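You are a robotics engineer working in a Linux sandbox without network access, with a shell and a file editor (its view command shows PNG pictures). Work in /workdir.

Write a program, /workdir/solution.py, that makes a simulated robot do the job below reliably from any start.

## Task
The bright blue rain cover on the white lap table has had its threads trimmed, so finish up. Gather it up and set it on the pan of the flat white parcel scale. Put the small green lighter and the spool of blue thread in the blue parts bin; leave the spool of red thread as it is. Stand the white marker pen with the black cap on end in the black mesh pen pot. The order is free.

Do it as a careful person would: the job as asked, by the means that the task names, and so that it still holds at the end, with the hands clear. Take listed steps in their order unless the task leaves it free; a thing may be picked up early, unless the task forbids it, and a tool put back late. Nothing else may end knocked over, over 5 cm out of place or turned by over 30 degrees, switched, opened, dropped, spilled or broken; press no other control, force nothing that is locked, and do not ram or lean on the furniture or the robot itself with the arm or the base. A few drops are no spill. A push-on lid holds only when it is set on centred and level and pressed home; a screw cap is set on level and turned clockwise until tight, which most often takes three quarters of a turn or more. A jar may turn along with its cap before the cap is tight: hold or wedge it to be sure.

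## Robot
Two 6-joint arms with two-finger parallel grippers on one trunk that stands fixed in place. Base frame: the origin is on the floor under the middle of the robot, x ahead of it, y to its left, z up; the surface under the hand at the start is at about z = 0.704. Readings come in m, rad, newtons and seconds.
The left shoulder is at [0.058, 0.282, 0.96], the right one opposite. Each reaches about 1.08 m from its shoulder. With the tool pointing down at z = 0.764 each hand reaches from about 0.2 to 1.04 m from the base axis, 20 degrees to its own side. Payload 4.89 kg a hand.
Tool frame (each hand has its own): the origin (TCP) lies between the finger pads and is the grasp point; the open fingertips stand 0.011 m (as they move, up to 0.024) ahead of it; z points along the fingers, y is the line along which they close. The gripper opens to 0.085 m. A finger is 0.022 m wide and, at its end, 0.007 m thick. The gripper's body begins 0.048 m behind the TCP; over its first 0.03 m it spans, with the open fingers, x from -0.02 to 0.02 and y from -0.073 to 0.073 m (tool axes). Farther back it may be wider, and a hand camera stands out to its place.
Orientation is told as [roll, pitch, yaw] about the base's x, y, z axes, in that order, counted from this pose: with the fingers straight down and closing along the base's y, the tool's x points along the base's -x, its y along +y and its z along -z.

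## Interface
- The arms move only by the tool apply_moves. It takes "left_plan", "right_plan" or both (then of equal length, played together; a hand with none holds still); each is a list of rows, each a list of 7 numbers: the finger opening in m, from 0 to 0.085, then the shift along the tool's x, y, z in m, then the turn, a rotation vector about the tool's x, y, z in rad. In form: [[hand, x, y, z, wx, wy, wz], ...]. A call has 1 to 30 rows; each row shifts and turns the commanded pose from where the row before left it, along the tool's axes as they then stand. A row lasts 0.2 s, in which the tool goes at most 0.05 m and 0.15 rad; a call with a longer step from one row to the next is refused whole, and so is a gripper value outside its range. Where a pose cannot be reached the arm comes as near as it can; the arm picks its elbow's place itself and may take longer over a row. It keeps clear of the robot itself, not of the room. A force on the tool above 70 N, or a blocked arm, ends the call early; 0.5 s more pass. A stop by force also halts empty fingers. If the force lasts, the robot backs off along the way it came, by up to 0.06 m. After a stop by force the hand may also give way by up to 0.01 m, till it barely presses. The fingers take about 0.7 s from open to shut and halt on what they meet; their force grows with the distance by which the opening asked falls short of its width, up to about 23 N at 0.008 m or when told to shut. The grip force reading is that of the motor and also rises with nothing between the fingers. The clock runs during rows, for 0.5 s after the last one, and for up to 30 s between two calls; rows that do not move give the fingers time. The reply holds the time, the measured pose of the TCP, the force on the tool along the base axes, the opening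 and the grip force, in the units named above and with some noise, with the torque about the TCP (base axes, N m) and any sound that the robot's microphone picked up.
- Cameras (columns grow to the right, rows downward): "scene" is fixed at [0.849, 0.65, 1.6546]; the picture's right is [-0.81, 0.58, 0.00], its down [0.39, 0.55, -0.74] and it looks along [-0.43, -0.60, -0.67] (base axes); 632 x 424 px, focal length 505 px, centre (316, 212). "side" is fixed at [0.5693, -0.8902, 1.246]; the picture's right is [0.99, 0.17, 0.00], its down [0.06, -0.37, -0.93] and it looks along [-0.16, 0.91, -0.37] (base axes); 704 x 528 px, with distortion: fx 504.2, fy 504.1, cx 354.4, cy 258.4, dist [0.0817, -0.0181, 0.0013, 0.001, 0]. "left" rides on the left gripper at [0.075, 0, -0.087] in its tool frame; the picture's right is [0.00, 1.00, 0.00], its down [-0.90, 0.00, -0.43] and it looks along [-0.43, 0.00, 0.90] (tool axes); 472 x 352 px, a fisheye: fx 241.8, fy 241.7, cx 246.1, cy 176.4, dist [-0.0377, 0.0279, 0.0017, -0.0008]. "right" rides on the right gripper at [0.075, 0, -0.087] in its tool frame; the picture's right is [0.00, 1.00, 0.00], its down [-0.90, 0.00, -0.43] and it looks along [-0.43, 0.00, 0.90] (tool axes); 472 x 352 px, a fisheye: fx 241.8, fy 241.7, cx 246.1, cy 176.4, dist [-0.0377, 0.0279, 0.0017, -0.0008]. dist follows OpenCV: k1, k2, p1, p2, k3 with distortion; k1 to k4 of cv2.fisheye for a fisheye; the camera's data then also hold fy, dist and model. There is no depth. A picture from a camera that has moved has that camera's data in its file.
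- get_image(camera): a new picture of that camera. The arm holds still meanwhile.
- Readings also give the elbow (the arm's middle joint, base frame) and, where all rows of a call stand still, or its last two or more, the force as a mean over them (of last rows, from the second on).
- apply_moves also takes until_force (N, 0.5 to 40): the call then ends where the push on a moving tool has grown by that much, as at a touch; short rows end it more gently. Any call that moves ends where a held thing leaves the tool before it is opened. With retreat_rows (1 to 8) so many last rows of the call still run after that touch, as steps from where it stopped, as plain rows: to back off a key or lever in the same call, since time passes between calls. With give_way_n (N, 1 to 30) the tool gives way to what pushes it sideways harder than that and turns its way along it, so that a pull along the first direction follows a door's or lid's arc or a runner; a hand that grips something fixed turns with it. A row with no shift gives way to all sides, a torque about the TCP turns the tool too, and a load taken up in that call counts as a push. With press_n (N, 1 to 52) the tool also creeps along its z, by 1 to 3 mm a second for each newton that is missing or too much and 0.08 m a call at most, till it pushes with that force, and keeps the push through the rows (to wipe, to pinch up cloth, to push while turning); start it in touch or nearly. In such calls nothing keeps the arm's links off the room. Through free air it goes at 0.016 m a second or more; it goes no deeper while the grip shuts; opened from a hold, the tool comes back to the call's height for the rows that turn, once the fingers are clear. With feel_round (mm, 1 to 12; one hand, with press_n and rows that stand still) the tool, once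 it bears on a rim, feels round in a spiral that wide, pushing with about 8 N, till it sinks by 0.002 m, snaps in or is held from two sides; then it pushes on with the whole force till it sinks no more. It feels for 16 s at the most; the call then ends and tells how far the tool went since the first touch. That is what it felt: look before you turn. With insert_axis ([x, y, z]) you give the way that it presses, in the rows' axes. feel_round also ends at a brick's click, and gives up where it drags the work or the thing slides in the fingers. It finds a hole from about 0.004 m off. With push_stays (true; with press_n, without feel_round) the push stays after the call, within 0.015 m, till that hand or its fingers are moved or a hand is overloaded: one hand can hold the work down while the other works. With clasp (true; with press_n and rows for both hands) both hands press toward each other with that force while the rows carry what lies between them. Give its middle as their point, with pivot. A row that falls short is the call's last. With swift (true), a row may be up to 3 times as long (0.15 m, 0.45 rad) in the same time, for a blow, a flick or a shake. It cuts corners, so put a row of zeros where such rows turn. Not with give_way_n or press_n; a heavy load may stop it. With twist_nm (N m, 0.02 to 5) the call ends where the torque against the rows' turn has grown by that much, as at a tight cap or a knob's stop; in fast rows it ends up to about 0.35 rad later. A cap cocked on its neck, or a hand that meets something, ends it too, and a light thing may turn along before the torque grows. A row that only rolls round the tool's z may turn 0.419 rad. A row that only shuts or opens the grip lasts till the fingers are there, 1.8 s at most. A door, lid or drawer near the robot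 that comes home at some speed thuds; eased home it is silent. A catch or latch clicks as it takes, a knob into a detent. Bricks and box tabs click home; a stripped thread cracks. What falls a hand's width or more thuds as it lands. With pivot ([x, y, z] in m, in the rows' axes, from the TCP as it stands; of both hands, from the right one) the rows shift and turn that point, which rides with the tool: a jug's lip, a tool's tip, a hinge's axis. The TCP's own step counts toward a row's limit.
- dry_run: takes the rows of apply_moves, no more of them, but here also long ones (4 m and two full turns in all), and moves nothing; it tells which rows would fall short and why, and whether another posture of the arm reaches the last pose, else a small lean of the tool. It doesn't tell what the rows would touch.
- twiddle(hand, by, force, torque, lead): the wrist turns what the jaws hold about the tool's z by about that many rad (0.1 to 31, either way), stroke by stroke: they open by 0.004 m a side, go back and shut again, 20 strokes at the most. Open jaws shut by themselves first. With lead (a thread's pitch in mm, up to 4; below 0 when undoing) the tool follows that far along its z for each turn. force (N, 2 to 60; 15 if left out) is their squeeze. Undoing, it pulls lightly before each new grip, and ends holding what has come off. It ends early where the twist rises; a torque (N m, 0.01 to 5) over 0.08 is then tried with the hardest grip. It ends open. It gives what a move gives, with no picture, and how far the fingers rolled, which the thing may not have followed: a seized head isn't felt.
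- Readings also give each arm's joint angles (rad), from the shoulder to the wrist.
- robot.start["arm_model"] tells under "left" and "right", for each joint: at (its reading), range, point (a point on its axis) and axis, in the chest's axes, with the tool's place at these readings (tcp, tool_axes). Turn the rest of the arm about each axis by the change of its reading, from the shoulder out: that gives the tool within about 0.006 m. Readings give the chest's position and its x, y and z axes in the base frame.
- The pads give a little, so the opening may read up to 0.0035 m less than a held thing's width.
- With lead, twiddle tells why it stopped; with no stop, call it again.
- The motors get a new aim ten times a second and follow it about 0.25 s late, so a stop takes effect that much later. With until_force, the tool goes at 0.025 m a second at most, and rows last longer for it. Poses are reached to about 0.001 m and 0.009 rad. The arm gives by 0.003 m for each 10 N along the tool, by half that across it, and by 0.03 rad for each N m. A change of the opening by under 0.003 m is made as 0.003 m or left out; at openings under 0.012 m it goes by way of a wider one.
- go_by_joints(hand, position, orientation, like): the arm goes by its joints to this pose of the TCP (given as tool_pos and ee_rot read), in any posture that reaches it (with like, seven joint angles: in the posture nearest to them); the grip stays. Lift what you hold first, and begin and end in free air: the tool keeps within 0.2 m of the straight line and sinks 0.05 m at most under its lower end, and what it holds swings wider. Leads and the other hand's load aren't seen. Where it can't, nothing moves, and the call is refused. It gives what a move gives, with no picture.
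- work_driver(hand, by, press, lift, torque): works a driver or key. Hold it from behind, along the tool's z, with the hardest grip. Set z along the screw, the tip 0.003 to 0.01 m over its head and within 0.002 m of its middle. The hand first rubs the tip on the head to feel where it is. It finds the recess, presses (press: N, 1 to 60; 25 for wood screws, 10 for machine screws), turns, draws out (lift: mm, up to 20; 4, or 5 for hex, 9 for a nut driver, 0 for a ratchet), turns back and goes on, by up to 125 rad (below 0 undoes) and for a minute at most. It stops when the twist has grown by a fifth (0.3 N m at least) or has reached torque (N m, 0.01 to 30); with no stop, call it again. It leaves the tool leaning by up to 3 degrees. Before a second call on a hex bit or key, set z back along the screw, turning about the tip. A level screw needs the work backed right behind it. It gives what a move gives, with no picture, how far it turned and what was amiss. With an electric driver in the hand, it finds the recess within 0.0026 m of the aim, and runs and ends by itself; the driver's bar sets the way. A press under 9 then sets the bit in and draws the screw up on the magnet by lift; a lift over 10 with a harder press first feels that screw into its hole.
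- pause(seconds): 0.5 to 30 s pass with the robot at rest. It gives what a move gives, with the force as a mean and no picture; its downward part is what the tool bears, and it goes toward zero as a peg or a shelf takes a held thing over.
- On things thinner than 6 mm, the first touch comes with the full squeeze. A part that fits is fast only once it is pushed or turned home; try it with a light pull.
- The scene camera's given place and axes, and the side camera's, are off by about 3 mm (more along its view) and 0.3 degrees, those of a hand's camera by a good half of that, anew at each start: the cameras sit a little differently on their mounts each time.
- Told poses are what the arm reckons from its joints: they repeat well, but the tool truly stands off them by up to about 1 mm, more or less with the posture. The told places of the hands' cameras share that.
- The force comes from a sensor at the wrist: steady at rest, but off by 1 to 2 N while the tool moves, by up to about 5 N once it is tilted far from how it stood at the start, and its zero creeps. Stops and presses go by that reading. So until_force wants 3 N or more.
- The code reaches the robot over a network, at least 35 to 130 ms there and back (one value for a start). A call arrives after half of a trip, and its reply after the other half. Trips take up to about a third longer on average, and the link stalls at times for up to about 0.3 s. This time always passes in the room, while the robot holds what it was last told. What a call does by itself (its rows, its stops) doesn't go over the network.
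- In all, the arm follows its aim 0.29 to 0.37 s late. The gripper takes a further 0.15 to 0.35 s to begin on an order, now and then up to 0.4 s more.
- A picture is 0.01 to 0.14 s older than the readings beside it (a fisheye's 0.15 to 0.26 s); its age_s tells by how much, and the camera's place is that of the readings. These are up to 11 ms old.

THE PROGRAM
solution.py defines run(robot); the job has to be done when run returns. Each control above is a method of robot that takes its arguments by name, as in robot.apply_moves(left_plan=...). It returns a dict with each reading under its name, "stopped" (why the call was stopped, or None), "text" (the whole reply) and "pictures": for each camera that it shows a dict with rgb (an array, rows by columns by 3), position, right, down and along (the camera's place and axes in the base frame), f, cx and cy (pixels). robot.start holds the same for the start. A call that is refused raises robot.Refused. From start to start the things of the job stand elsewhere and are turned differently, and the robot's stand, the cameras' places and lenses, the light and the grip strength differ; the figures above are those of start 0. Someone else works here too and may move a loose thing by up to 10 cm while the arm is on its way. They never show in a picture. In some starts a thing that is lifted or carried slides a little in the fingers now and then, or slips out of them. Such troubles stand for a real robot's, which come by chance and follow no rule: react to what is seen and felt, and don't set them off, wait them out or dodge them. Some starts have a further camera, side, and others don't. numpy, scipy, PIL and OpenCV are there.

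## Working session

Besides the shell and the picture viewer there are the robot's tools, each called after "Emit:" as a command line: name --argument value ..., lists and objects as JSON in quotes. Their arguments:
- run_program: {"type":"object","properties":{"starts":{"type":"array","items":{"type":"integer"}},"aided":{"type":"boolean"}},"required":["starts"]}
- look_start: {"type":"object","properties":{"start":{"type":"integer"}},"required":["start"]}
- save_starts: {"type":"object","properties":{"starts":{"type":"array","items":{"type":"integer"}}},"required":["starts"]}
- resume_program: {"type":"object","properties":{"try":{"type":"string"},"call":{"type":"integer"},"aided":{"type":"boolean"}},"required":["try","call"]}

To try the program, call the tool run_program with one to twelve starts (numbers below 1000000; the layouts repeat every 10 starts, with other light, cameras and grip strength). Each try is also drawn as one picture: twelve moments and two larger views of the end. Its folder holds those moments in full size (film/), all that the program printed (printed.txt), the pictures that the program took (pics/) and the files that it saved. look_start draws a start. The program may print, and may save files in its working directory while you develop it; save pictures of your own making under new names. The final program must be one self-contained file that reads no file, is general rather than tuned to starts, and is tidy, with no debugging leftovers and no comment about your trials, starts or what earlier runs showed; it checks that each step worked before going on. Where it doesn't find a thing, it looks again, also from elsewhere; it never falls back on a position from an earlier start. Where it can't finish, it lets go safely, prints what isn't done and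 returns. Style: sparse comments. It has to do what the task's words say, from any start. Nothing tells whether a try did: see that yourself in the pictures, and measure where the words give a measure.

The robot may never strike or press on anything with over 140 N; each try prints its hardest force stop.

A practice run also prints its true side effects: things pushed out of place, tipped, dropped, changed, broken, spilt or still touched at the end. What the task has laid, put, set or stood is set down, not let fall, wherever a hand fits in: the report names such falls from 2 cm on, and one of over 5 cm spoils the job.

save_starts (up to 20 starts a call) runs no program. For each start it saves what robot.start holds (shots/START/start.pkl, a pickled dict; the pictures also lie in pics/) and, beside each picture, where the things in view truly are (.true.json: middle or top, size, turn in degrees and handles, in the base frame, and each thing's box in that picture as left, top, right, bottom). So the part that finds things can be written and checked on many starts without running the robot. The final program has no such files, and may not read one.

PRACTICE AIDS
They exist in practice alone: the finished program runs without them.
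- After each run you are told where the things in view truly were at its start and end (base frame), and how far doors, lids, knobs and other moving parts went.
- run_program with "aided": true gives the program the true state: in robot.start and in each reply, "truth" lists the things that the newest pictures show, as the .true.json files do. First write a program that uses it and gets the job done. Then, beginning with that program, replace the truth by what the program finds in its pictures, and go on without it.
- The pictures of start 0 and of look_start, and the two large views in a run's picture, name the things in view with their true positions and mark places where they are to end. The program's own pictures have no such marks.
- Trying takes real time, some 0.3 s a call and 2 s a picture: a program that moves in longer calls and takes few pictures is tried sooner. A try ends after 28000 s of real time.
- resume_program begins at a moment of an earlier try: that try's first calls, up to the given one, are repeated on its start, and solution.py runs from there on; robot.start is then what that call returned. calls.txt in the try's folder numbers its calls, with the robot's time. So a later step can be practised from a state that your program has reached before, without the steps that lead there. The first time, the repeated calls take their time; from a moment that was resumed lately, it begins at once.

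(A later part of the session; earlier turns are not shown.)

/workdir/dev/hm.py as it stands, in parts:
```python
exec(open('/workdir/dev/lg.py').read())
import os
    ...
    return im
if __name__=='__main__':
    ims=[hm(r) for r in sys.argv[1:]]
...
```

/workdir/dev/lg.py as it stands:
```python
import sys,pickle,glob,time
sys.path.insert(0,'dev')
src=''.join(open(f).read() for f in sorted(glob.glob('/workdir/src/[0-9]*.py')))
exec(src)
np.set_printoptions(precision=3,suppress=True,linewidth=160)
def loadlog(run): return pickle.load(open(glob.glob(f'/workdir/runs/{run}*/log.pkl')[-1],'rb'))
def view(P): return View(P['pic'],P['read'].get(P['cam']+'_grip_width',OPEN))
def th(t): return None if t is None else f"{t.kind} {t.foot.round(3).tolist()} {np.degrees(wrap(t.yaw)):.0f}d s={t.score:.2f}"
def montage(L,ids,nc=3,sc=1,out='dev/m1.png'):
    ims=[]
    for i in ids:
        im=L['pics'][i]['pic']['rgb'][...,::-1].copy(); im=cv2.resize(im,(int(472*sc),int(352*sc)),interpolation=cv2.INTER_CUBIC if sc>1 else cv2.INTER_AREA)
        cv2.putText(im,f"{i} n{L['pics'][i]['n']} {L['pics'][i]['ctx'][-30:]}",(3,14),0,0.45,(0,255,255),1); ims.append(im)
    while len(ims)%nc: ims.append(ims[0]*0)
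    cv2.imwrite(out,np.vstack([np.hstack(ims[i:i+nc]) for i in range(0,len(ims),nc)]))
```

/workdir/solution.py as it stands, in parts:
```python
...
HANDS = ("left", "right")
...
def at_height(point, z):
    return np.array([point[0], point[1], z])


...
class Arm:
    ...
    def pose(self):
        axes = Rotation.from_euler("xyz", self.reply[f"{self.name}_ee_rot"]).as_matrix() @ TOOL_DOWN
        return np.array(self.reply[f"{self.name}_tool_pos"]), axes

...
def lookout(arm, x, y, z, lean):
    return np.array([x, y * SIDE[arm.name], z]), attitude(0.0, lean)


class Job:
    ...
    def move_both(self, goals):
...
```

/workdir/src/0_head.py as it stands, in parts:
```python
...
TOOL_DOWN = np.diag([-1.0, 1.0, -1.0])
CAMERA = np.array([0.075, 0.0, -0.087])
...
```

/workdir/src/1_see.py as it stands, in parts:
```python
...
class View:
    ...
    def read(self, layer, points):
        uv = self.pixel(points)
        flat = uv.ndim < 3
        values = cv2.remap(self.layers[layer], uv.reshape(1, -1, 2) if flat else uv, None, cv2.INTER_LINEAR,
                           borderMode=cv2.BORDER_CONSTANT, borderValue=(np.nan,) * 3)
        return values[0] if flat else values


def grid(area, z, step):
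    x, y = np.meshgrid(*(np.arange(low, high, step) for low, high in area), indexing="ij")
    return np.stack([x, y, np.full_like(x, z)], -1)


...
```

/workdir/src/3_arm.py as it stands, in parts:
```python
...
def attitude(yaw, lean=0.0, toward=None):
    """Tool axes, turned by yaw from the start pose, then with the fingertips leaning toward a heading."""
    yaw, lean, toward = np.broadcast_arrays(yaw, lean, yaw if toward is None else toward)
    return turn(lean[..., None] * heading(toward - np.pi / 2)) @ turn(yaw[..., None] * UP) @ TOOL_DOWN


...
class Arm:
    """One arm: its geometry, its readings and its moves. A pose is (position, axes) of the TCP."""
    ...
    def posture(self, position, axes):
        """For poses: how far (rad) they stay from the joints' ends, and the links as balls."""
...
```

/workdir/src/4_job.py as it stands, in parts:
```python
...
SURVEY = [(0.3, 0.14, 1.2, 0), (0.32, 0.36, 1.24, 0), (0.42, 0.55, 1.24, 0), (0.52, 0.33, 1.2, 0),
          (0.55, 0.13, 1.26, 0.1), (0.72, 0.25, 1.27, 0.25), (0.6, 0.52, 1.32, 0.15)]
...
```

View /workdir/dev/m1.png

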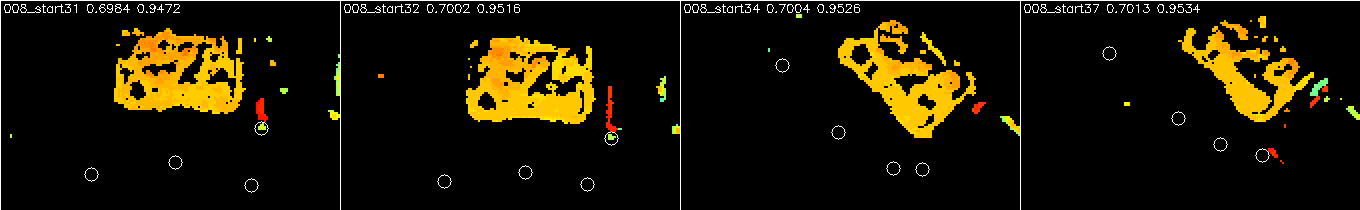

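```bash
cd /workdir; cat > dev/svy.py <<'E'
exec(open('/workdir/dev/lg.py').read())
L=loadlog('008_start34')
class FR: start=L['start']
arm=Arm(FR,'left')
P0=L['pics'][0]; V0=view(P0)
ax0=Rotation.from_euler("xyz",P0['read']['left_ee_rot']).as_matrix()@TOOL_DOWN
camax=V0.axes@ax0
G=[grid([(0.2,1.05),(-0.55,0.56)],0.71,0.04).reshape(-1,3),grid([(0.28,1.15),(-0.7,0.71)],0.92,0.04).reshape(-1,3),grid([(0.28,0.9),(-0.7,0.71)],1.05,0.04).reshape(-1,3)]
X=np.vstack(G); lab=np.concatenate([np.full(len(g),i) for i,g in enumerate(G)])
def seen(st):
    c=0
    for s in (1,-1):
        ax=attitude(0.0,st[3]); V0.eye=np.array([st[0],s*st[1],st[2]])+ax@CAMERA; V0.axes=camax@ax.T
        c=c+np.isfinite(V0.read('light',X))
    return c
def rep(S):
    c=sum(seen(s) for s in S); return [f"{np.percentile(c[lab==i],[2,10,50])}" for i in range(3)]
def ok(st): return arm.posture(np.array(st[:3]),attitude(0.0,st[3]))[0]>0.45
if __name__=='__main__':
  print(rep(SURVEY))
  rng=np.random.default_rng(0)
  for zmax in (1.3,1.4):
    S=[list(s) for s in SURVEY]+[[0.45,0.2,1.28,-0.2],[0.55,0.62,1.28,-0.2]]; C=[seen(s) for s in S]
    def f(S,C):
        c=sum(C); p=np.array([np.array(s[:3])+attitude(0.0,s[3])@CAMERA for s in S])[:,:2]; d=np.linalg.norm(p[:,None]-p,axis=2)+np.eye(len(S))
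        return -(np.maximum(7-c,0)**2).mean()-30*np.maximum(0.15-d,0).sum()
    best=f(S,C)
    for it in range(6000):
        i=rng.integers(len(S)); s=np.clip(np.array(S[i])+rng.normal(size=4)*[0.04,0.04,0.03,0.1],[0.25,0.14,1.2,-0.5],[0.85,0.62,zmax,0.4]).round(2).tolist()
        if not ok(s): continue
        S2=S[:i]+[s]+S[i+1:]; C2=C[:i]+[seen(s)]+C[i+1:]; v=f(S2,C2)
        if v>best: S,C,best=S2,C2,v
    print(zmax,round(best,2),rep(S),sorted(S))
E
python3 dev/svy.py
```

```text
['[ 5.  6. 11.]', '[2. 3. 5.]', '[2. 2. 4.]']
1.3 -0.06 ['[ 8. 11. 14.]', '[ 6.  7. 10.]', '[6. 6. 8.]'] [[0.25, 0.21, 1.3, 0.39], [0.26, 0.62, 1.3, 0.38], [0.33, 0.38, 1.3, 0.2], [0.38, 0.14, 1.3, 0.33], [0.39, 0.57, 1.3, 0.12], [0.43, 0.29, 1.3, -0.12], [0.54, 0.62, 1.3, -0.5], [0.57, 0.17, 1.3, 0.4], [0.6, 0.38, 1.3, 0.4]]
1.4 -0.0 ['[10. 12. 16.]', '[ 7.  9. 12.]', '[ 7.  8. 10.]'] [[0.25, 0.14, 1.4, 0.3], [0.33, 0.61, 1.4, 0.36], [0.34, 0.45, 1.39, 0.21], [0.35, 0.25, 1.39, 0.18], [0.46, 0.14, 1.4, -0.02], [0.48, 0.55, 1.4, -0.01], [0.49, 0.33, 1.36, -0.06], [0.61, 0.45, 1.4, 0.15], [0.64, 0.22, 1.39, 0.4]]
```

```bash
cd /workdir; cat > dev/x_svy.py <<'E'


import pickle
STOPS = [(0.3, 0.14, 1.2, 0), (0.27, 0.16, 1.33, 0.2), (0.28, 0.38, 1.33, 0.2), (0.32, 0.36, 1.24, 0), (0.3, 0.6, 1.33, 0.25), (0.42, 0.55, 1.24, 0),
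         (0.48, 0.58, 1.34, -0.2), (0.45, 0.33, 1.32, -0.15), (0.52, 0.33, 1.2, 0), (0.42, 0.14, 1.36, 0), (0.55, 0.13, 1.26, 0.1), (0.64, 0.18, 1.34, 0.35),
         (0.72, 0.25, 1.27, 0.25), (0.62, 0.38, 1.36, 0.3), (0.6, 0.52, 1.32, 0.15)]
def run(robot):
    J = Job(robot); pics = []; truth = {}
    J.move_both([(at_height(arm.pose[0], max(arm.pose[0][2], 1.15)), arm.pose[1]) for arm in J.arms])
    for stop in STOPS:
        J.move_both([lookout(arm, *stop) for arm in J.arms])
        for h in HANDS:
            o = robot.get_image(camera=h); pics.append(o['pictures'][h])
            for t in o['truth']: truth[t['name'] + ('R' if t['name'] == 'thread spool' and t['centre'][1] < -0.17 else '')] = t
    pickle.dump(dict(stops=STOPS, pics=pics, truth=truth, start=robot.start), open('svy.pkl', 'wb'))
E
cat src/[0-4]*.py dev/x_svy.py > solution.py
```

```text
(no output)
```

Emit:
run_program --starts '[100,101,102,103,104,105,107,108,109]' --aided true

```text
start 100: the program ran to its end; ended at 32 s after 46 calls; force stops 0; side effects: none; picture: runs/009_start100/film.png
truly, at the start (base frame, m): marker pen middle [0.442, -0.176, 0.709], turned -145.0 degrees; pen pot middle [0.363, -0.311, 0.749], turned 115.0 degrees; thread spool middle [0.29, 0.085, 0.721], turned 9.0 degrees; parts bin middle [0.324, 0.344, 0.762], turned 161.0 degrees; thread lighter middle [0.416, 0.15, 0.706], turned 51.0 degrees; bright blue rain cover middle [0.894, 0.033, 0.96], its own corners (two of the hem, then the upper outer ends) [[0.809, 0.119, 0.967], [0.803, -0.018, 0.959], [0.954, -0.12, 0.971], [0.999, 0.147, 0.959]], the middle of its top edge [0.983, 0.017, 0.953], 90% lying open; parcel scale pan top [0.388, -0.03, 0.718], turned -90.0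 degrees; bottle cap middle [0.558, -0.458, 0.891], turned 110.0 degrees; water bottle middle [0.558, -0.458, 0.799], turned 110.0 degrees; lap table middle [0.852, -0.051, 0.931], turned -90.0 degrees; mains cord middle [0.591, 0.306, 0.708]; USB charger middle [0.586, 0.545, 0.748], turned -95.0 degrees; USB connector middle [0.598, 0.422, 0.703], turned 90.0 degrees
truly, at the end (base frame, m): marker pen middle [0.442, -0.176, 0.709], turned -145.0 degrees; pen pot middle [0.363, -0.311, 0.749], turned 115.0 degrees; thread spool middle [0.29, 0.085, 0.721], turned 9.0 degrees; parts bin middle [0.324, 0.344, 0.762], turned 161.0 degrees; thread lighter middle [0.416, 0.15, 0.706], turned 51.0 degrees; bright blue rain cover middle [0.894, 0.033, 0.96], its own corners (two of the hem, then the upper outer ends) [[0.809, 0.119, 0.967], [0.803, -0.018, 0.959], [0.954, -0.12, 0.971], [0.999, 0.147, 0.959]], the middle of its top edge [0.983, 0.017, 0.953], 90% lying open; parcel scale pan top [0.388, -0.03, 0.718], turned -90.0 degrees; bottle cap middle [0.558, -0.458, 0.891], turned 110.0 degrees

start 101: the program ran to its end; ended at 32 s after 46 calls; force stops 0; side effects: none; picture: runs/009_start101/film.png
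truly, at the start (base frame, m): marker pen middle [0.38, -0.305, 0.709], turned -108.0 degrees; pen pot middle [0.272, -0.41, 0.749], turned -47.0 degrees; thread spool middle [0.49, 0.333, 0.721], turned 127.0 degrees; parts bin middle [0.326, 0.391, 0.762], turned 6.0 degrees; thread lighter middle [0.303, 0.175, 0.706], turned 90.0 degrees; bright blue rain cover middle [0.894, 0.033, 0.96], its own corners (two of the hem, then the upper outer ends) [[0.809, 0.12, 0.967], [0.803, -0.018, 0.959], [0.954, -0.12, 0.971], [0.999, 0.147, 0.959]], the middle of its top edge [0.983, 0.017, 0.953], 90% lying open; parcel scale pan top [0.388, -0.03, 0.718], turned -90.0 degrees; lap table middle [0.852, -0.051, 0.931], turned -90.0 degrees
truly, at the end (base frame, m): marker pen middle [0.38, -0.305, 0.709], turned -108.0 degrees; pen pot middle [0.272, -0.41, 0.749], turned -47.0 degrees; thread spool middle [0.49, 0.333, 0.721], turned 127.0 degrees; parts bin middle [0.326, 0.391, 0.762], turned 6.0 degrees; thread lighter middle [0.303, 0.175, 0.706], turned 90.0 degrees; bright blue rain cover middle [0.894, 0.033, 0.96], its own corners (two of the hem, then the upper outer ends) [[0.809, 0.12, 0.967], [0.803, -0.018, 0.959], [0.954, -0.12, 0.971], [0.999, 0.147, 0.959]], the middle of its top edge [0.983, 0.017, 0.953], 90% lying open; parcel scale pan top [0.388, -0.03, 0.718], turned -90.0 degrees; bottle cap middle [0.558, -0.458, 0.891], turned 110.0 degrees

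start 102: the program ran to its end; ended at 32 s after 46 calls; force stops 0; side effects: none; picture: runs/009_start102/film.png
truly, at the start (base frame, m): marker pen middle [0.291, -0.248, 0.709], turned 121.0 degrees; pen pot middle [0.278, -0.386, 0.749], turned -44.0 degrees; thread spool middle [0.333, 0.101, 0.721], turned -167.0 degrees; parts bin middle [0.295, 0.328, 0.763], turned 53.0 degrees; thread lighter middle [0.256, 0.138, 0.706], turned -21.0 degrees; bright blue rain cover middle [0.844, -0.017, 0.96], its own corners (two of the hem, then the upper outer ends) [[0.759, 0.07, 0.967], [0.753, -0.068, 0.959], [0.904, -0.17, 0.971], [0.949, 0.097, 0.959]], the middle of its top edge [0.933, -0.033, 0.953], 90% lying open; parcel scale pan top [0.338, -0.08, 0.718], turned -90.0 degrees; bottle cap middle [0.508, -0.508, 0.891], turned 110.0 degrees; parcel scale tare button middle [0.234, -0.135, 0.719], slid to -0.0 (shut 0.0, open 0.002); parcel scale middle [0.32, -0.08, 0.709], turned -90.0 degrees; mains cord middle [0.541, 0.256, 0.708]; water bottle middle [0.508, -0.508, 0.799], turned 110.0 degrees; thread spool middle [0.35, -0.52, 0.721], turned -90.0 degrees; USB connector middle [0.548, 0.372, 0.703], turned 91.0 degrees; USB charger middle [0.536, 0.496, 0.748], turned -95.0 degrees; white extension plug middle [0.54, 0.538, 0.73], turned -95.0 degrees
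truly, at the end (base frame, m): marker pen middle [0.291, -0.248, 0.709], turned 121.0 degrees; pen pot middle [0.278, -0.386, 0.749], turned -44.0 degrees; thread spool middle [0.333, 0.101, 0.721], turned -167.0 degrees; parts bin middle [0.295, 0.328, 0.763], turned 53.0 degrees; thread lighter middle [0.256, 0.138, 0.706], turned -21.0 degrees; bright blue rain cover middle [0.844, -0.017, 0.96], its own corners (two of the hem, then the upper outer ends) [[0.759, 0.07, 0.967], [0.753, -0.068, 0.959], [0.904, -0.17, 0.971], [0.949, 0.097, 0.959]], the middle of its top edge [0.933, -0.033, 0.953], 90% lying open; parcel scale pan top [0.338, -0.08, 0.718], turned -90.0 degrees; bottle cap middle [0.508, -0.508, 0.891], turned 110.0 degrees
truly, parts that move: parcel scale tare button slides from 0 (shut) to 2 (open) mm: -0 at the start, -0 to -0 on the way, -0 at the end

start 103: the program ran to its end; ended at 35 s after 46 calls; force stops 0; side effects: none; picture: runs/009_start103/film.png
truly, at the start (base frame, m): marker pen middle [0.446, -0.174, 0.71], turned -8.0 degrees; pen pot middle [0.313, -0.485, 0.749], turned 1.0 degrees; thread spool middle [0.45, 0.206, 0.721], turned -176.0 degrees; parts bin middle [0.335, 0.388, 0.762], turned -61.0 degrees; thread lighter middle [0.299, 0.186, 0.706], turned 160.0 degrees; bright blue rain cover middle [0.894, 0.033, 0.96], its own corners (two of the hem, then the upper outer ends) [[0.809, 0.12, 0.967], [0.803, -0.018, 0.959], [0.954, -0.12, 0.971], [0.999, 0.147, 0.959]], the middle of its top edge [0.983, 0.017, 0.953], 90% lying open; parcel scale pan top [0.388, -0.03, 0.718], turned -90.0 degrees; bottle cap middle [0.558, -0.458, 0.891], turned 110.0 degrees; lap table middle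 [0.852, -0.051, 0.931], turned -90.0 degrees; water bottle middle [0.558, -0.458, 0.799], turned 110.0 degrees; mains cord middle [0.591, 0.306, 0.708]; USB charger middle [0.586, 0.546, 0.748], turned -95.0 degrees; USB connector middle [0.598, 0.422, 0.703], turned 91.0 degrees; parcel scale middle [0.37, -0.03, 0.709], turned -90.0 degrees
truly, at the end (base frame, m): marker pen middle [0.446, -0.174, 0.71], turned -8.0 degrees; pen pot middle [0.313, -0.485, 0.749], turned 1.0 degrees; thread spool middle [0.45, 0.206, 0.721], turned -176.0 degrees; parts bin middle [0.335, 0.388, 0.762], turned -61.0 degrees; thread lighter middle [0.299, 0.186, 0.706], turned 160.0 degrees; bright blue rain cover middle [0.894, 0.033, 0.96], its own corners (two of the hem, then the upper outer ends) [[0.809, 0.12, 0.967], [0.803, -0.018, 0.959], [0.954, -0.12, 0.971], [0.999, 0.147, 0.959]], the middle of its top edge [0.983, 0.017, 0.953], 90% lying open; parcel scale pan top [0.388, -0.03, 0.718], turned -90.0 degrees; bottle cap middle [0.558, -0.458, 0.891], turned 110.0 degrees

start 104: the program ran to its end; ended at 32 s after 46 calls; force stops 0; side effects: none; picture: runs/009_start104/film.png
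truly, at the start (base frame, m): marker pen middle [0.359, -0.058, 0.709], turned -100.0 degrees; pen pot middle [0.359, -0.216, 0.749], turned 153.0 degrees; thread spool middle [0.675, 0.373, 0.721], turned -43.0 degrees; parts bin middle [0.873, 0.337, 0.762], turned -38.0 degrees; thread lighter middle [0.685, 0.254, 0.706], turned -152.0 degrees; bright blue rain cover middle [0.938, -0.255, 0.96], its own corners (two of the hem, then the upper outer ends) [[0.939, -0.134, 0.967], [0.838, -0.227, 0.959], [0.872, -0.406, 0.971], [1.093, -0.249, 0.959]], the middle of its top edge [0.99, -0.33, 0.953], 90% lying open; parcel scale pan top [0.536, 0.058, 0.718], turned -135.0 degrees; bottle cap middle [0.354, -0.365, 0.891], turned 65.0 degrees; lap table middle [0.849, -0.285, 0.931], turned -135.0 degrees; water bottle middle [0.354, -0.365, 0.799], turned 65.0 degrees
truly, at the end (base frame, m): marker pen middle [0.359, -0.058, 0.709], turned -100.0 degrees; pen pot middle [0.359, -0.216, 0.749], turned 153.0 degrees; thread spool middle [0.675, 0.373, 0.721], turned -43.0 degrees; parts bin middle [0.873, 0.337, 0.762], turned -38.0 degrees; thread lighter middle [0.685, 0.254, 0.706], turned -152.0 degrees; bright blue rain cover middle [0.938, -0.255, 0.96], its own corners (two of the hem, then the upper outer ends) [[0.939, -0.134, 0.967], [0.838, -0.227, 0.959], [0.872, -0.406, 0.971], [1.093, -0.249, 0.959]], the middle of its top edge [0.99, -0.33, 0.953], 90% lying open; parcel scale pan top [0.536, 0.058, 0.718], turned -135.0 degrees; scouring sponge middle [0.792, -0.507, 0.963]

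start 105: the program ran to its end; ended at 32 s after 46 calls; force stops 0; side effects: none; picture: runs/009_start105/film.png
truly, at the start (base frame, m): marker pen middle [0.32, -0.011, 0.709], turned 54.0 degrees; pen pot middle [0.355, -0.131, 0.749], turned 169.0 degrees; thread spool middle [0.615, 0.325, 0.721], turned -142.0 degrees; parts bin middle [0.818, 0.403, 0.762], turned 158.0 degrees; thread lighter middle [0.556, 0.273, 0.706], turned 72.0 degrees; bright blue rain cover middle [0.938, -0.255, 0.96], its own corners (two of the hem, then the upper outer ends) [[0.94, -0.134, 0.967], [0.838, -0.227, 0.959], [0.872, -0.405, 0.971], [1.093, -0.249, 0.959]], the middle of its top edge [0.99, -0.33, 0.953], 90% lying open; parcel scale pan top [0.536, 0.058, 0.718], turned -135.0 degrees; bottle cap middle [0.354, -0.365, 0.891], turned 65.0 degrees; lap table middle [0.849, -0.285, 0.931], turned -135.0 degrees
truly, at the end (base frame, m): marker pen middle [0.32, -0.011, 0.709], turned 54.0 degrees; pen pot middle [0.355, -0.131, 0.749], turned 169.0 degrees; thread spool middle [0.615, 0.325, 0.721], turned -142.0 degrees; parts bin middle [0.818, 0.403, 0.762], turned 158.0 degrees; thread lighter middle [0.556, 0.273, 0.706], turned 72.0 degrees; bright blue rain cover middle [0.938, -0.255, 0.96], its own corners (two of the hem, then the upper outer ends) [[0.94, -0.134, 0.967], [0.838, -0.227, 0.959], [0.872, -0.405, 0.971], [1.093, -0.249, 0.959]], the middle of its top edge [0.99, -0.33, 0.953], 90% lying open; parcel scale pan top [0.536, 0.058, 0.718], turned -135.0 degrees; scouring sponge middle [0.792, -0.507, 0.963]

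start 107: the program ran to its end; ended at 34 s after 46 calls; force stops 0; side effects: none; picture: runs/009_start107/film.png
truly, at the start (base frame, m): marker pen middle [0.277, -0.141, 0.709], turned 76.0 degrees; pen pot middle [0.477, -0.153, 0.749], turned -103.0 degrees; thread spool middle [0.75, 0.348, 0.721], turned 37.0 degrees; parts bin middle [0.934, 0.401, 0.762], turned 169.0 degrees; thread lighter middle [0.815, 0.119, 0.706], turned 45.0 degrees; bright blue rain cover middle [1.009, -0.255, 0.96], its own corners (two of the hem, then the upper outer ends) [[1.01, -0.134, 0.967], [0.909, -0.227, 0.959], [0.943, -0.406, 0.971], [1.164, -0.249, 0.959]], the middle of its top edge [1.061, -0.33, 0.953], 90% lying open; parcel scale pan top [0.607, 0.058, 0.718], turned -135.0 degrees; bottle cap middle [0.424, -0.365, 0.891], turned 65.0 degrees; water bottle middle [0.424, -0.365, 0.799], turned 65.0 degrees
truly, at the end (base frame, m): marker pen middle [0.277, -0.141, 0.709], turned 76.0 degrees; pen pot middle [0.477, -0.153, 0.749], turned -103.0 degrees; thread spool middle [0.75, 0.348, 0.721], turned 37.0 degrees; parts bin middle [0.934, 0.401, 0.762], turned 169.0 degrees; thread lighter middle [0.815, 0.119, 0.706], turned 45.0 degrees; bright blue rain cover middle [1.009, -0.255, 0.96], its own corners (two of the hem, then the upper outer ends) [[1.01, -0.134, 0.967], [0.909, -0.227, 0.959], [0.943, -0.406, 0.971], [1.164, -0.249, 0.959]], the middle of its top edge [1.061, -0.33, 0.953], 90% lying open; parcel scale pan top [0.607, 0.058, 0.718], turned -135.0 degrees; scouring sponge middle [0.863, -0.507, 0.963]

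start 108: the program ran to its end; ended at 32 s after 46 calls; force stops 0; side effects: none; picture: runs/009_start108/film.png
truly, at the start (base frame, m): marker pen middle [0.377, -0.217, 0.709], turned 127.0 degrees; pen pot middle [0.27, -0.109, 0.749], turned 45.0 degrees; thread spool middle [0.689, 0.016, 0.721], turned -118.0 degrees; parts bin middle [0.856, 0.279, 0.762], turned -3.0 degrees; thread lighter middle [0.575, 0.192, 0.706], turned -14.0 degrees; bright blue rain cover middle [0.938, -0.326, 0.96], its own corners (two of the hem, then the upper outer ends) [[0.94, -0.204, 0.967], [0.838, -0.298, 0.959], [0.872, -0.476, 0.971], [1.093, -0.32, 0.959]], the middle of its top edge [0.99, -0.4, 0.953], 90% lying open; parcel scale pan top [0.536, -0.013, 0.718], turned -135.0 degrees; bottle cap middle [0.354, -0.436, 0.891], turned 65.0 degrees; lap table middle [0.849, -0.356, 0.931], turned -135.0 degrees
truly, at the end (base frame, m): marker pen middle [0.377, -0.217, 0.709], turned 127.0 degrees; pen pot middle [0.27, -0.109, 0.749], turned 45.0 degrees; thread spool middle [0.689, 0.016, 0.721], turned -118.0 degrees; parts bin middle [0.856, 0.279, 0.762], turned -3.0 degrees; thread lighter middle [0.575, 0.192, 0.706], turned -14.0 degrees; bright blue rain cover middle [0.938, -0.326, 0.96], its own corners (two of the hem, then the upper outer ends) [[0.94, -0.204, 0.967], [0.838, -0.298, 0.959], [0.872, -0.476, 0.971], [1.093, -0.32, 0.959]], the middle of its top edge [0.99, -0.4, 0.953], 90% lying open; parcel scale pan top [0.536, -0.013, 0.718], turned -135.0 degrees; scouring sponge middle [0.792, -0.578, 0.963]

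start 109: the program ran to its end; ended at 36 s after 46 calls; force stops 0; side effects: none; picture: runs/009_start109/film.png
truly, at the start (base frame, m): marker pen middle [0.344, -0.091, 0.709], turned -134.0 degrees; pen pot middle [0.226, -0.112, 0.749], turned 39.0 degrees; thread spool middle [0.65, 0.146, 0.721], turned 26.0 degrees; parts bin middle [0.798, 0.346, 0.762], turned -139.0 degrees; thread lighter middle [0.652, 0.282, 0.706], turned -76.0 degrees; bright blue rain cover middle [0.938, -0.255, 0.96], its own corners (two of the hem, then the upper outer ends) [[0.939, -0.134, 0.967], [0.838, -0.227, 0.959], [0.872, -0.406, 0.971], [1.093, -0.249, 0.959]], the middle of its top edge [0.99, -0.33, 0.953], 90% lying open; parcel scale pan top [0.536, 0.058, 0.718], turned -135.0 degrees; bottle cap middle [0.354, -0.365, 0.891], turned 65.0 degrees; lap table middle [0.849, -0.285, 0.931], turned -135.0 degrees; water bottle middle [0.354, -0.365, 0.799], turned 65.0 degrees
truly, at the end (base frame, m): marker pen middle [0.344, -0.091, 0.709], turned -134.0 degrees; pen pot middle [0.226, -0.112, 0.749], turned 39.0 degrees; thread spool middle [0.65, 0.146, 0.721], turned 26.0 degrees; parts bin middle [0.798, 0.346, 0.762], turned -139.0 degrees; thread lighter middle [0.652, 0.282, 0.706], turned -76.0 degrees; bright blue rain cover middle [0.938, -0.255, 0.96], its own corners (two of the hem, then the upper outer ends) [[0.939, -0.134, 0.967], [0.838, -0.227, 0.959], [0.872, -0.406, 0.971], [1.093, -0.249, 0.959]], the middle of its top edge [0.99, -0.33, 0.953], 90% lying open; parcel scale pan top [0.536, 0.058, 0.718], turned -135.0 degrees; scouring sponge middle [0.792, -0.507, 0.963]
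```

```bash
cd /workdir && ls -la . src dev runs && wc -l src/*
```

```text
.:
total 108
drwxr-xr-x  9 agent agent  4096 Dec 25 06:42 .
drwxr-xr-x 22 root  root   4096 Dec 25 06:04 ..
drwxr-xr-x  2 agent agent  4096 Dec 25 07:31 __pycache__
-rwxr-xr-x  1 agent agent   242 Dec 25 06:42 build.sh
drwxr-xr-x  2 agent agent  4096 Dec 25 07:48 dev
drwxr-xr-x  2 agent agent  4096 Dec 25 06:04 pics
drwxr-xr-x 39 agent agent  4096 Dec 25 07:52 runs
drwxr-xr-x 22 agent agent  4096 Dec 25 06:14 shots
-rw-r--r--  1 agent agent 64804 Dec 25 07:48 solution.py
drwxr-xr-x  2 agent agent  4096 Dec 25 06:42 src
drwxr-xr-x  3 agent agent  4096 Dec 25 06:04 start0

dev:
total 2760
drwxr-xr-x 2 agent agent    4096 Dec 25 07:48 .
drwxr-xr-x 9 agent agent    4096 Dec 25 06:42 ..
-rw-r--r-- 1 agent agent    2417 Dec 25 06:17 base.py
-rw-r--r-- 1 agent agent     882 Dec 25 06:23 cam.py
-rw-r--r-- 1 agent agent     603 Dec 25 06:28 data.py
-rw-r--r-- 1 agent agent    1595 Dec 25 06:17 e1.py
-rw-r--r-- 1 agent agent    1009 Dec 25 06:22 e2.py
-rw-r--r-- 1 agent agent    2383 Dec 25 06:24 e3.py
-rw-r--r-- 1 agent agent     221 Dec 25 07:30 ed.py
-rw-r--r-- 1 agent agent    1155 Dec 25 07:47 hm.py
-rw-r--r-- 1 agent agent    3395 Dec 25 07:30 hook.py
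-rw-r--r-- 1 agent agent     995 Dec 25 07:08 lg.py
-rw-r--r-- 1 agent agent   22927 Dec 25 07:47 m1.png
-rw-r--r-- 1 agent agent   70505 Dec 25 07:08 m2.png
-rw-r--r-- 1 agent agent 2605865 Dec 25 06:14 m3.png
-rw-r--r-- 1 agent agent     617 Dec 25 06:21 mm.py
-rw-r--r-- 1 agent agent     573 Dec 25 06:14 mont.py
-rw-r--r-- 1 agent agent    1719 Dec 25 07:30 plan_test.py
-rw-r--r-- 1 agent agent     704 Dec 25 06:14 summ.py
-rw-r--r-- 1 agent agent    1699 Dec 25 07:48 svy.py
-rw-r--r-- 1 agent agent     604 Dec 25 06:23 t1.py
-rw-r--r-- 1 agent agent     535 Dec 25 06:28 t2.py
-rw-r--r-- 1 agent agent    1522 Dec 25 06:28 t3.py
-rw-r--r-- 1 agent agent    1966 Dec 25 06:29 t4.py
-rw-r--r-- 1 agent agent    1848 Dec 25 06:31 t5.py
-rw-r--r-- 1 agent agent    1268 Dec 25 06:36 t6.py
-rw-r--r-- 1 agent agent     913 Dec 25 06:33 t7.py
-rw-r--r-- 1 agent agent     824 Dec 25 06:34 t8.py
-rw-r--r-- 1 agent agent     465 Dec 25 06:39 t9.py
-rwxr-xr-x 1 agent agent     354 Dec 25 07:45 tr.sh
-rw-r--r-- 1 agent agent    1989 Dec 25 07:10 x_cloth.py
-rw-r--r-- 1 agent agent     979 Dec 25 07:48 x_svy.py

runs:
total 156
drwxr-xr-x 39 agent agent 4096 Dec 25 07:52 .
drwxr-xr-x  9 agent agent 4096 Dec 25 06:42 ..
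drwxr-xr-x  3 agent agent 4096 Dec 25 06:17 002_start7
drwxr-xr-x  4 agent agent 4096 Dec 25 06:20 003_start6
drwxr-xr-x  4 agent agent 4096 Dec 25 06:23 004_start3
drwxr-xr-x  4 agent agent 4096 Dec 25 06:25 005_start20
drwxr-xr-x  4 agent agent 4096 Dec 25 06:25 005_start21
drwxr-xr-x  4 agent agent 4096 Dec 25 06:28 005_start22
drwxr-xr-x  4 agent agent 4096 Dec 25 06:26 005_start23
drwxr-xr-x  4 agent agent 4096 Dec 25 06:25 005_start24
drwxr-xr-x  4 agent agent 4096 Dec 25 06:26 005_start25
drwxr-xr-x  4 agent agent 4096 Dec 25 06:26 005_start26
drwxr-xr-x  4 agent agent 4096 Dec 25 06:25 005_start27
drwxr-xr-x  4 agent agent 4096 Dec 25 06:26 005_start28
drwxr-xr-x  4 agent agent 4096 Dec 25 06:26 005_start29
drwxr-xr-x  4 agent agent 4096 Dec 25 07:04 006_start30
drwxr-xr-x  4 agent agent 4096 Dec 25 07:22 007_start40
drwxr-xr-x  4 agent agent 4096 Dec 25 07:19 007_start42
drwxr-xr-x  4 agent agent 4096 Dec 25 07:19 007_start50
drwxr-xr-x  4 agent agent 4096 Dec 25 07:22 007_start52
drwxr-xr-x  4 agent agent 4096 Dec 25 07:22 007_start60
drwxr-xr-x  4 agent agent 4096 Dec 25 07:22 007_start62
drwxr-xr-x  4 agent agent 4096 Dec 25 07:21 007_start70
drwxr-xr-x  4 agent agent 4096 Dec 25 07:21 007_start72
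drwxr-xr-x  4 agent agent 4096 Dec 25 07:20 007_start80
drwxr-xr-x  4 agent agent 4096 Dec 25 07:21 007_start90
drwxr-xr-x  4 agent agent 4096 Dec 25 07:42 008_start31
drwxr-xr-x  4 agent agent 4096 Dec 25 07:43 008_start32
drwxr-xr-x  4 agent agent 4096 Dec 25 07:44 008_start34
drwxr-xr-x  4 agent agent 4096 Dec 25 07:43 008_start37
drwxr-xr-x  4 agent agent 4096 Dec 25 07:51 009_start100
drwxr-xr-x  4 agent agent 4096 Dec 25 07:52 009_start101
drwxr-xr-x  4 agent agent 4096 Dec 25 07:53 009_start102
drwxr-xr-x  4 agent agent 4096 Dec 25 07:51 009_start103
drwxr-xr-x  4 agent agent 4096 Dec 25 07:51 009_start104
drwxr-xr-x  4 agent agent 4096 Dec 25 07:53 009_start105
drwxr-xr-x  4 agent agent 4096 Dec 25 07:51 009_start107
drwxr-xr-x  4 agent agent 4096 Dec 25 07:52 009_start108
drwxr-xr-x  4 agent agent 4096 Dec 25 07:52 009_start109

src:
total 84
drwxr-xr-x 2 agent agent  4096 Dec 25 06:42 .
drwxr-xr-x 9 agent agent  4096 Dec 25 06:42 ..
-rw-r--r-- 1 agent agent  1889 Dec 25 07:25 0_head.py
-rw-r--r-- 1 agent agent 19388 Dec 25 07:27 1_see.py
-rw-r--r-- 1 agent agent  4548 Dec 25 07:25 2_room.py
-rw-r--r-- 1 agent agent  9044 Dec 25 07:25 3_arm.py
-rw-r--r-- 1 agent agent 28956 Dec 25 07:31 4_job.py
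   76 src/0_head.py
  396 src/1_see.py
   90 src/2_room.py
  165 src/3_arm.py
  552 src/4_job.py
 1279 total
```

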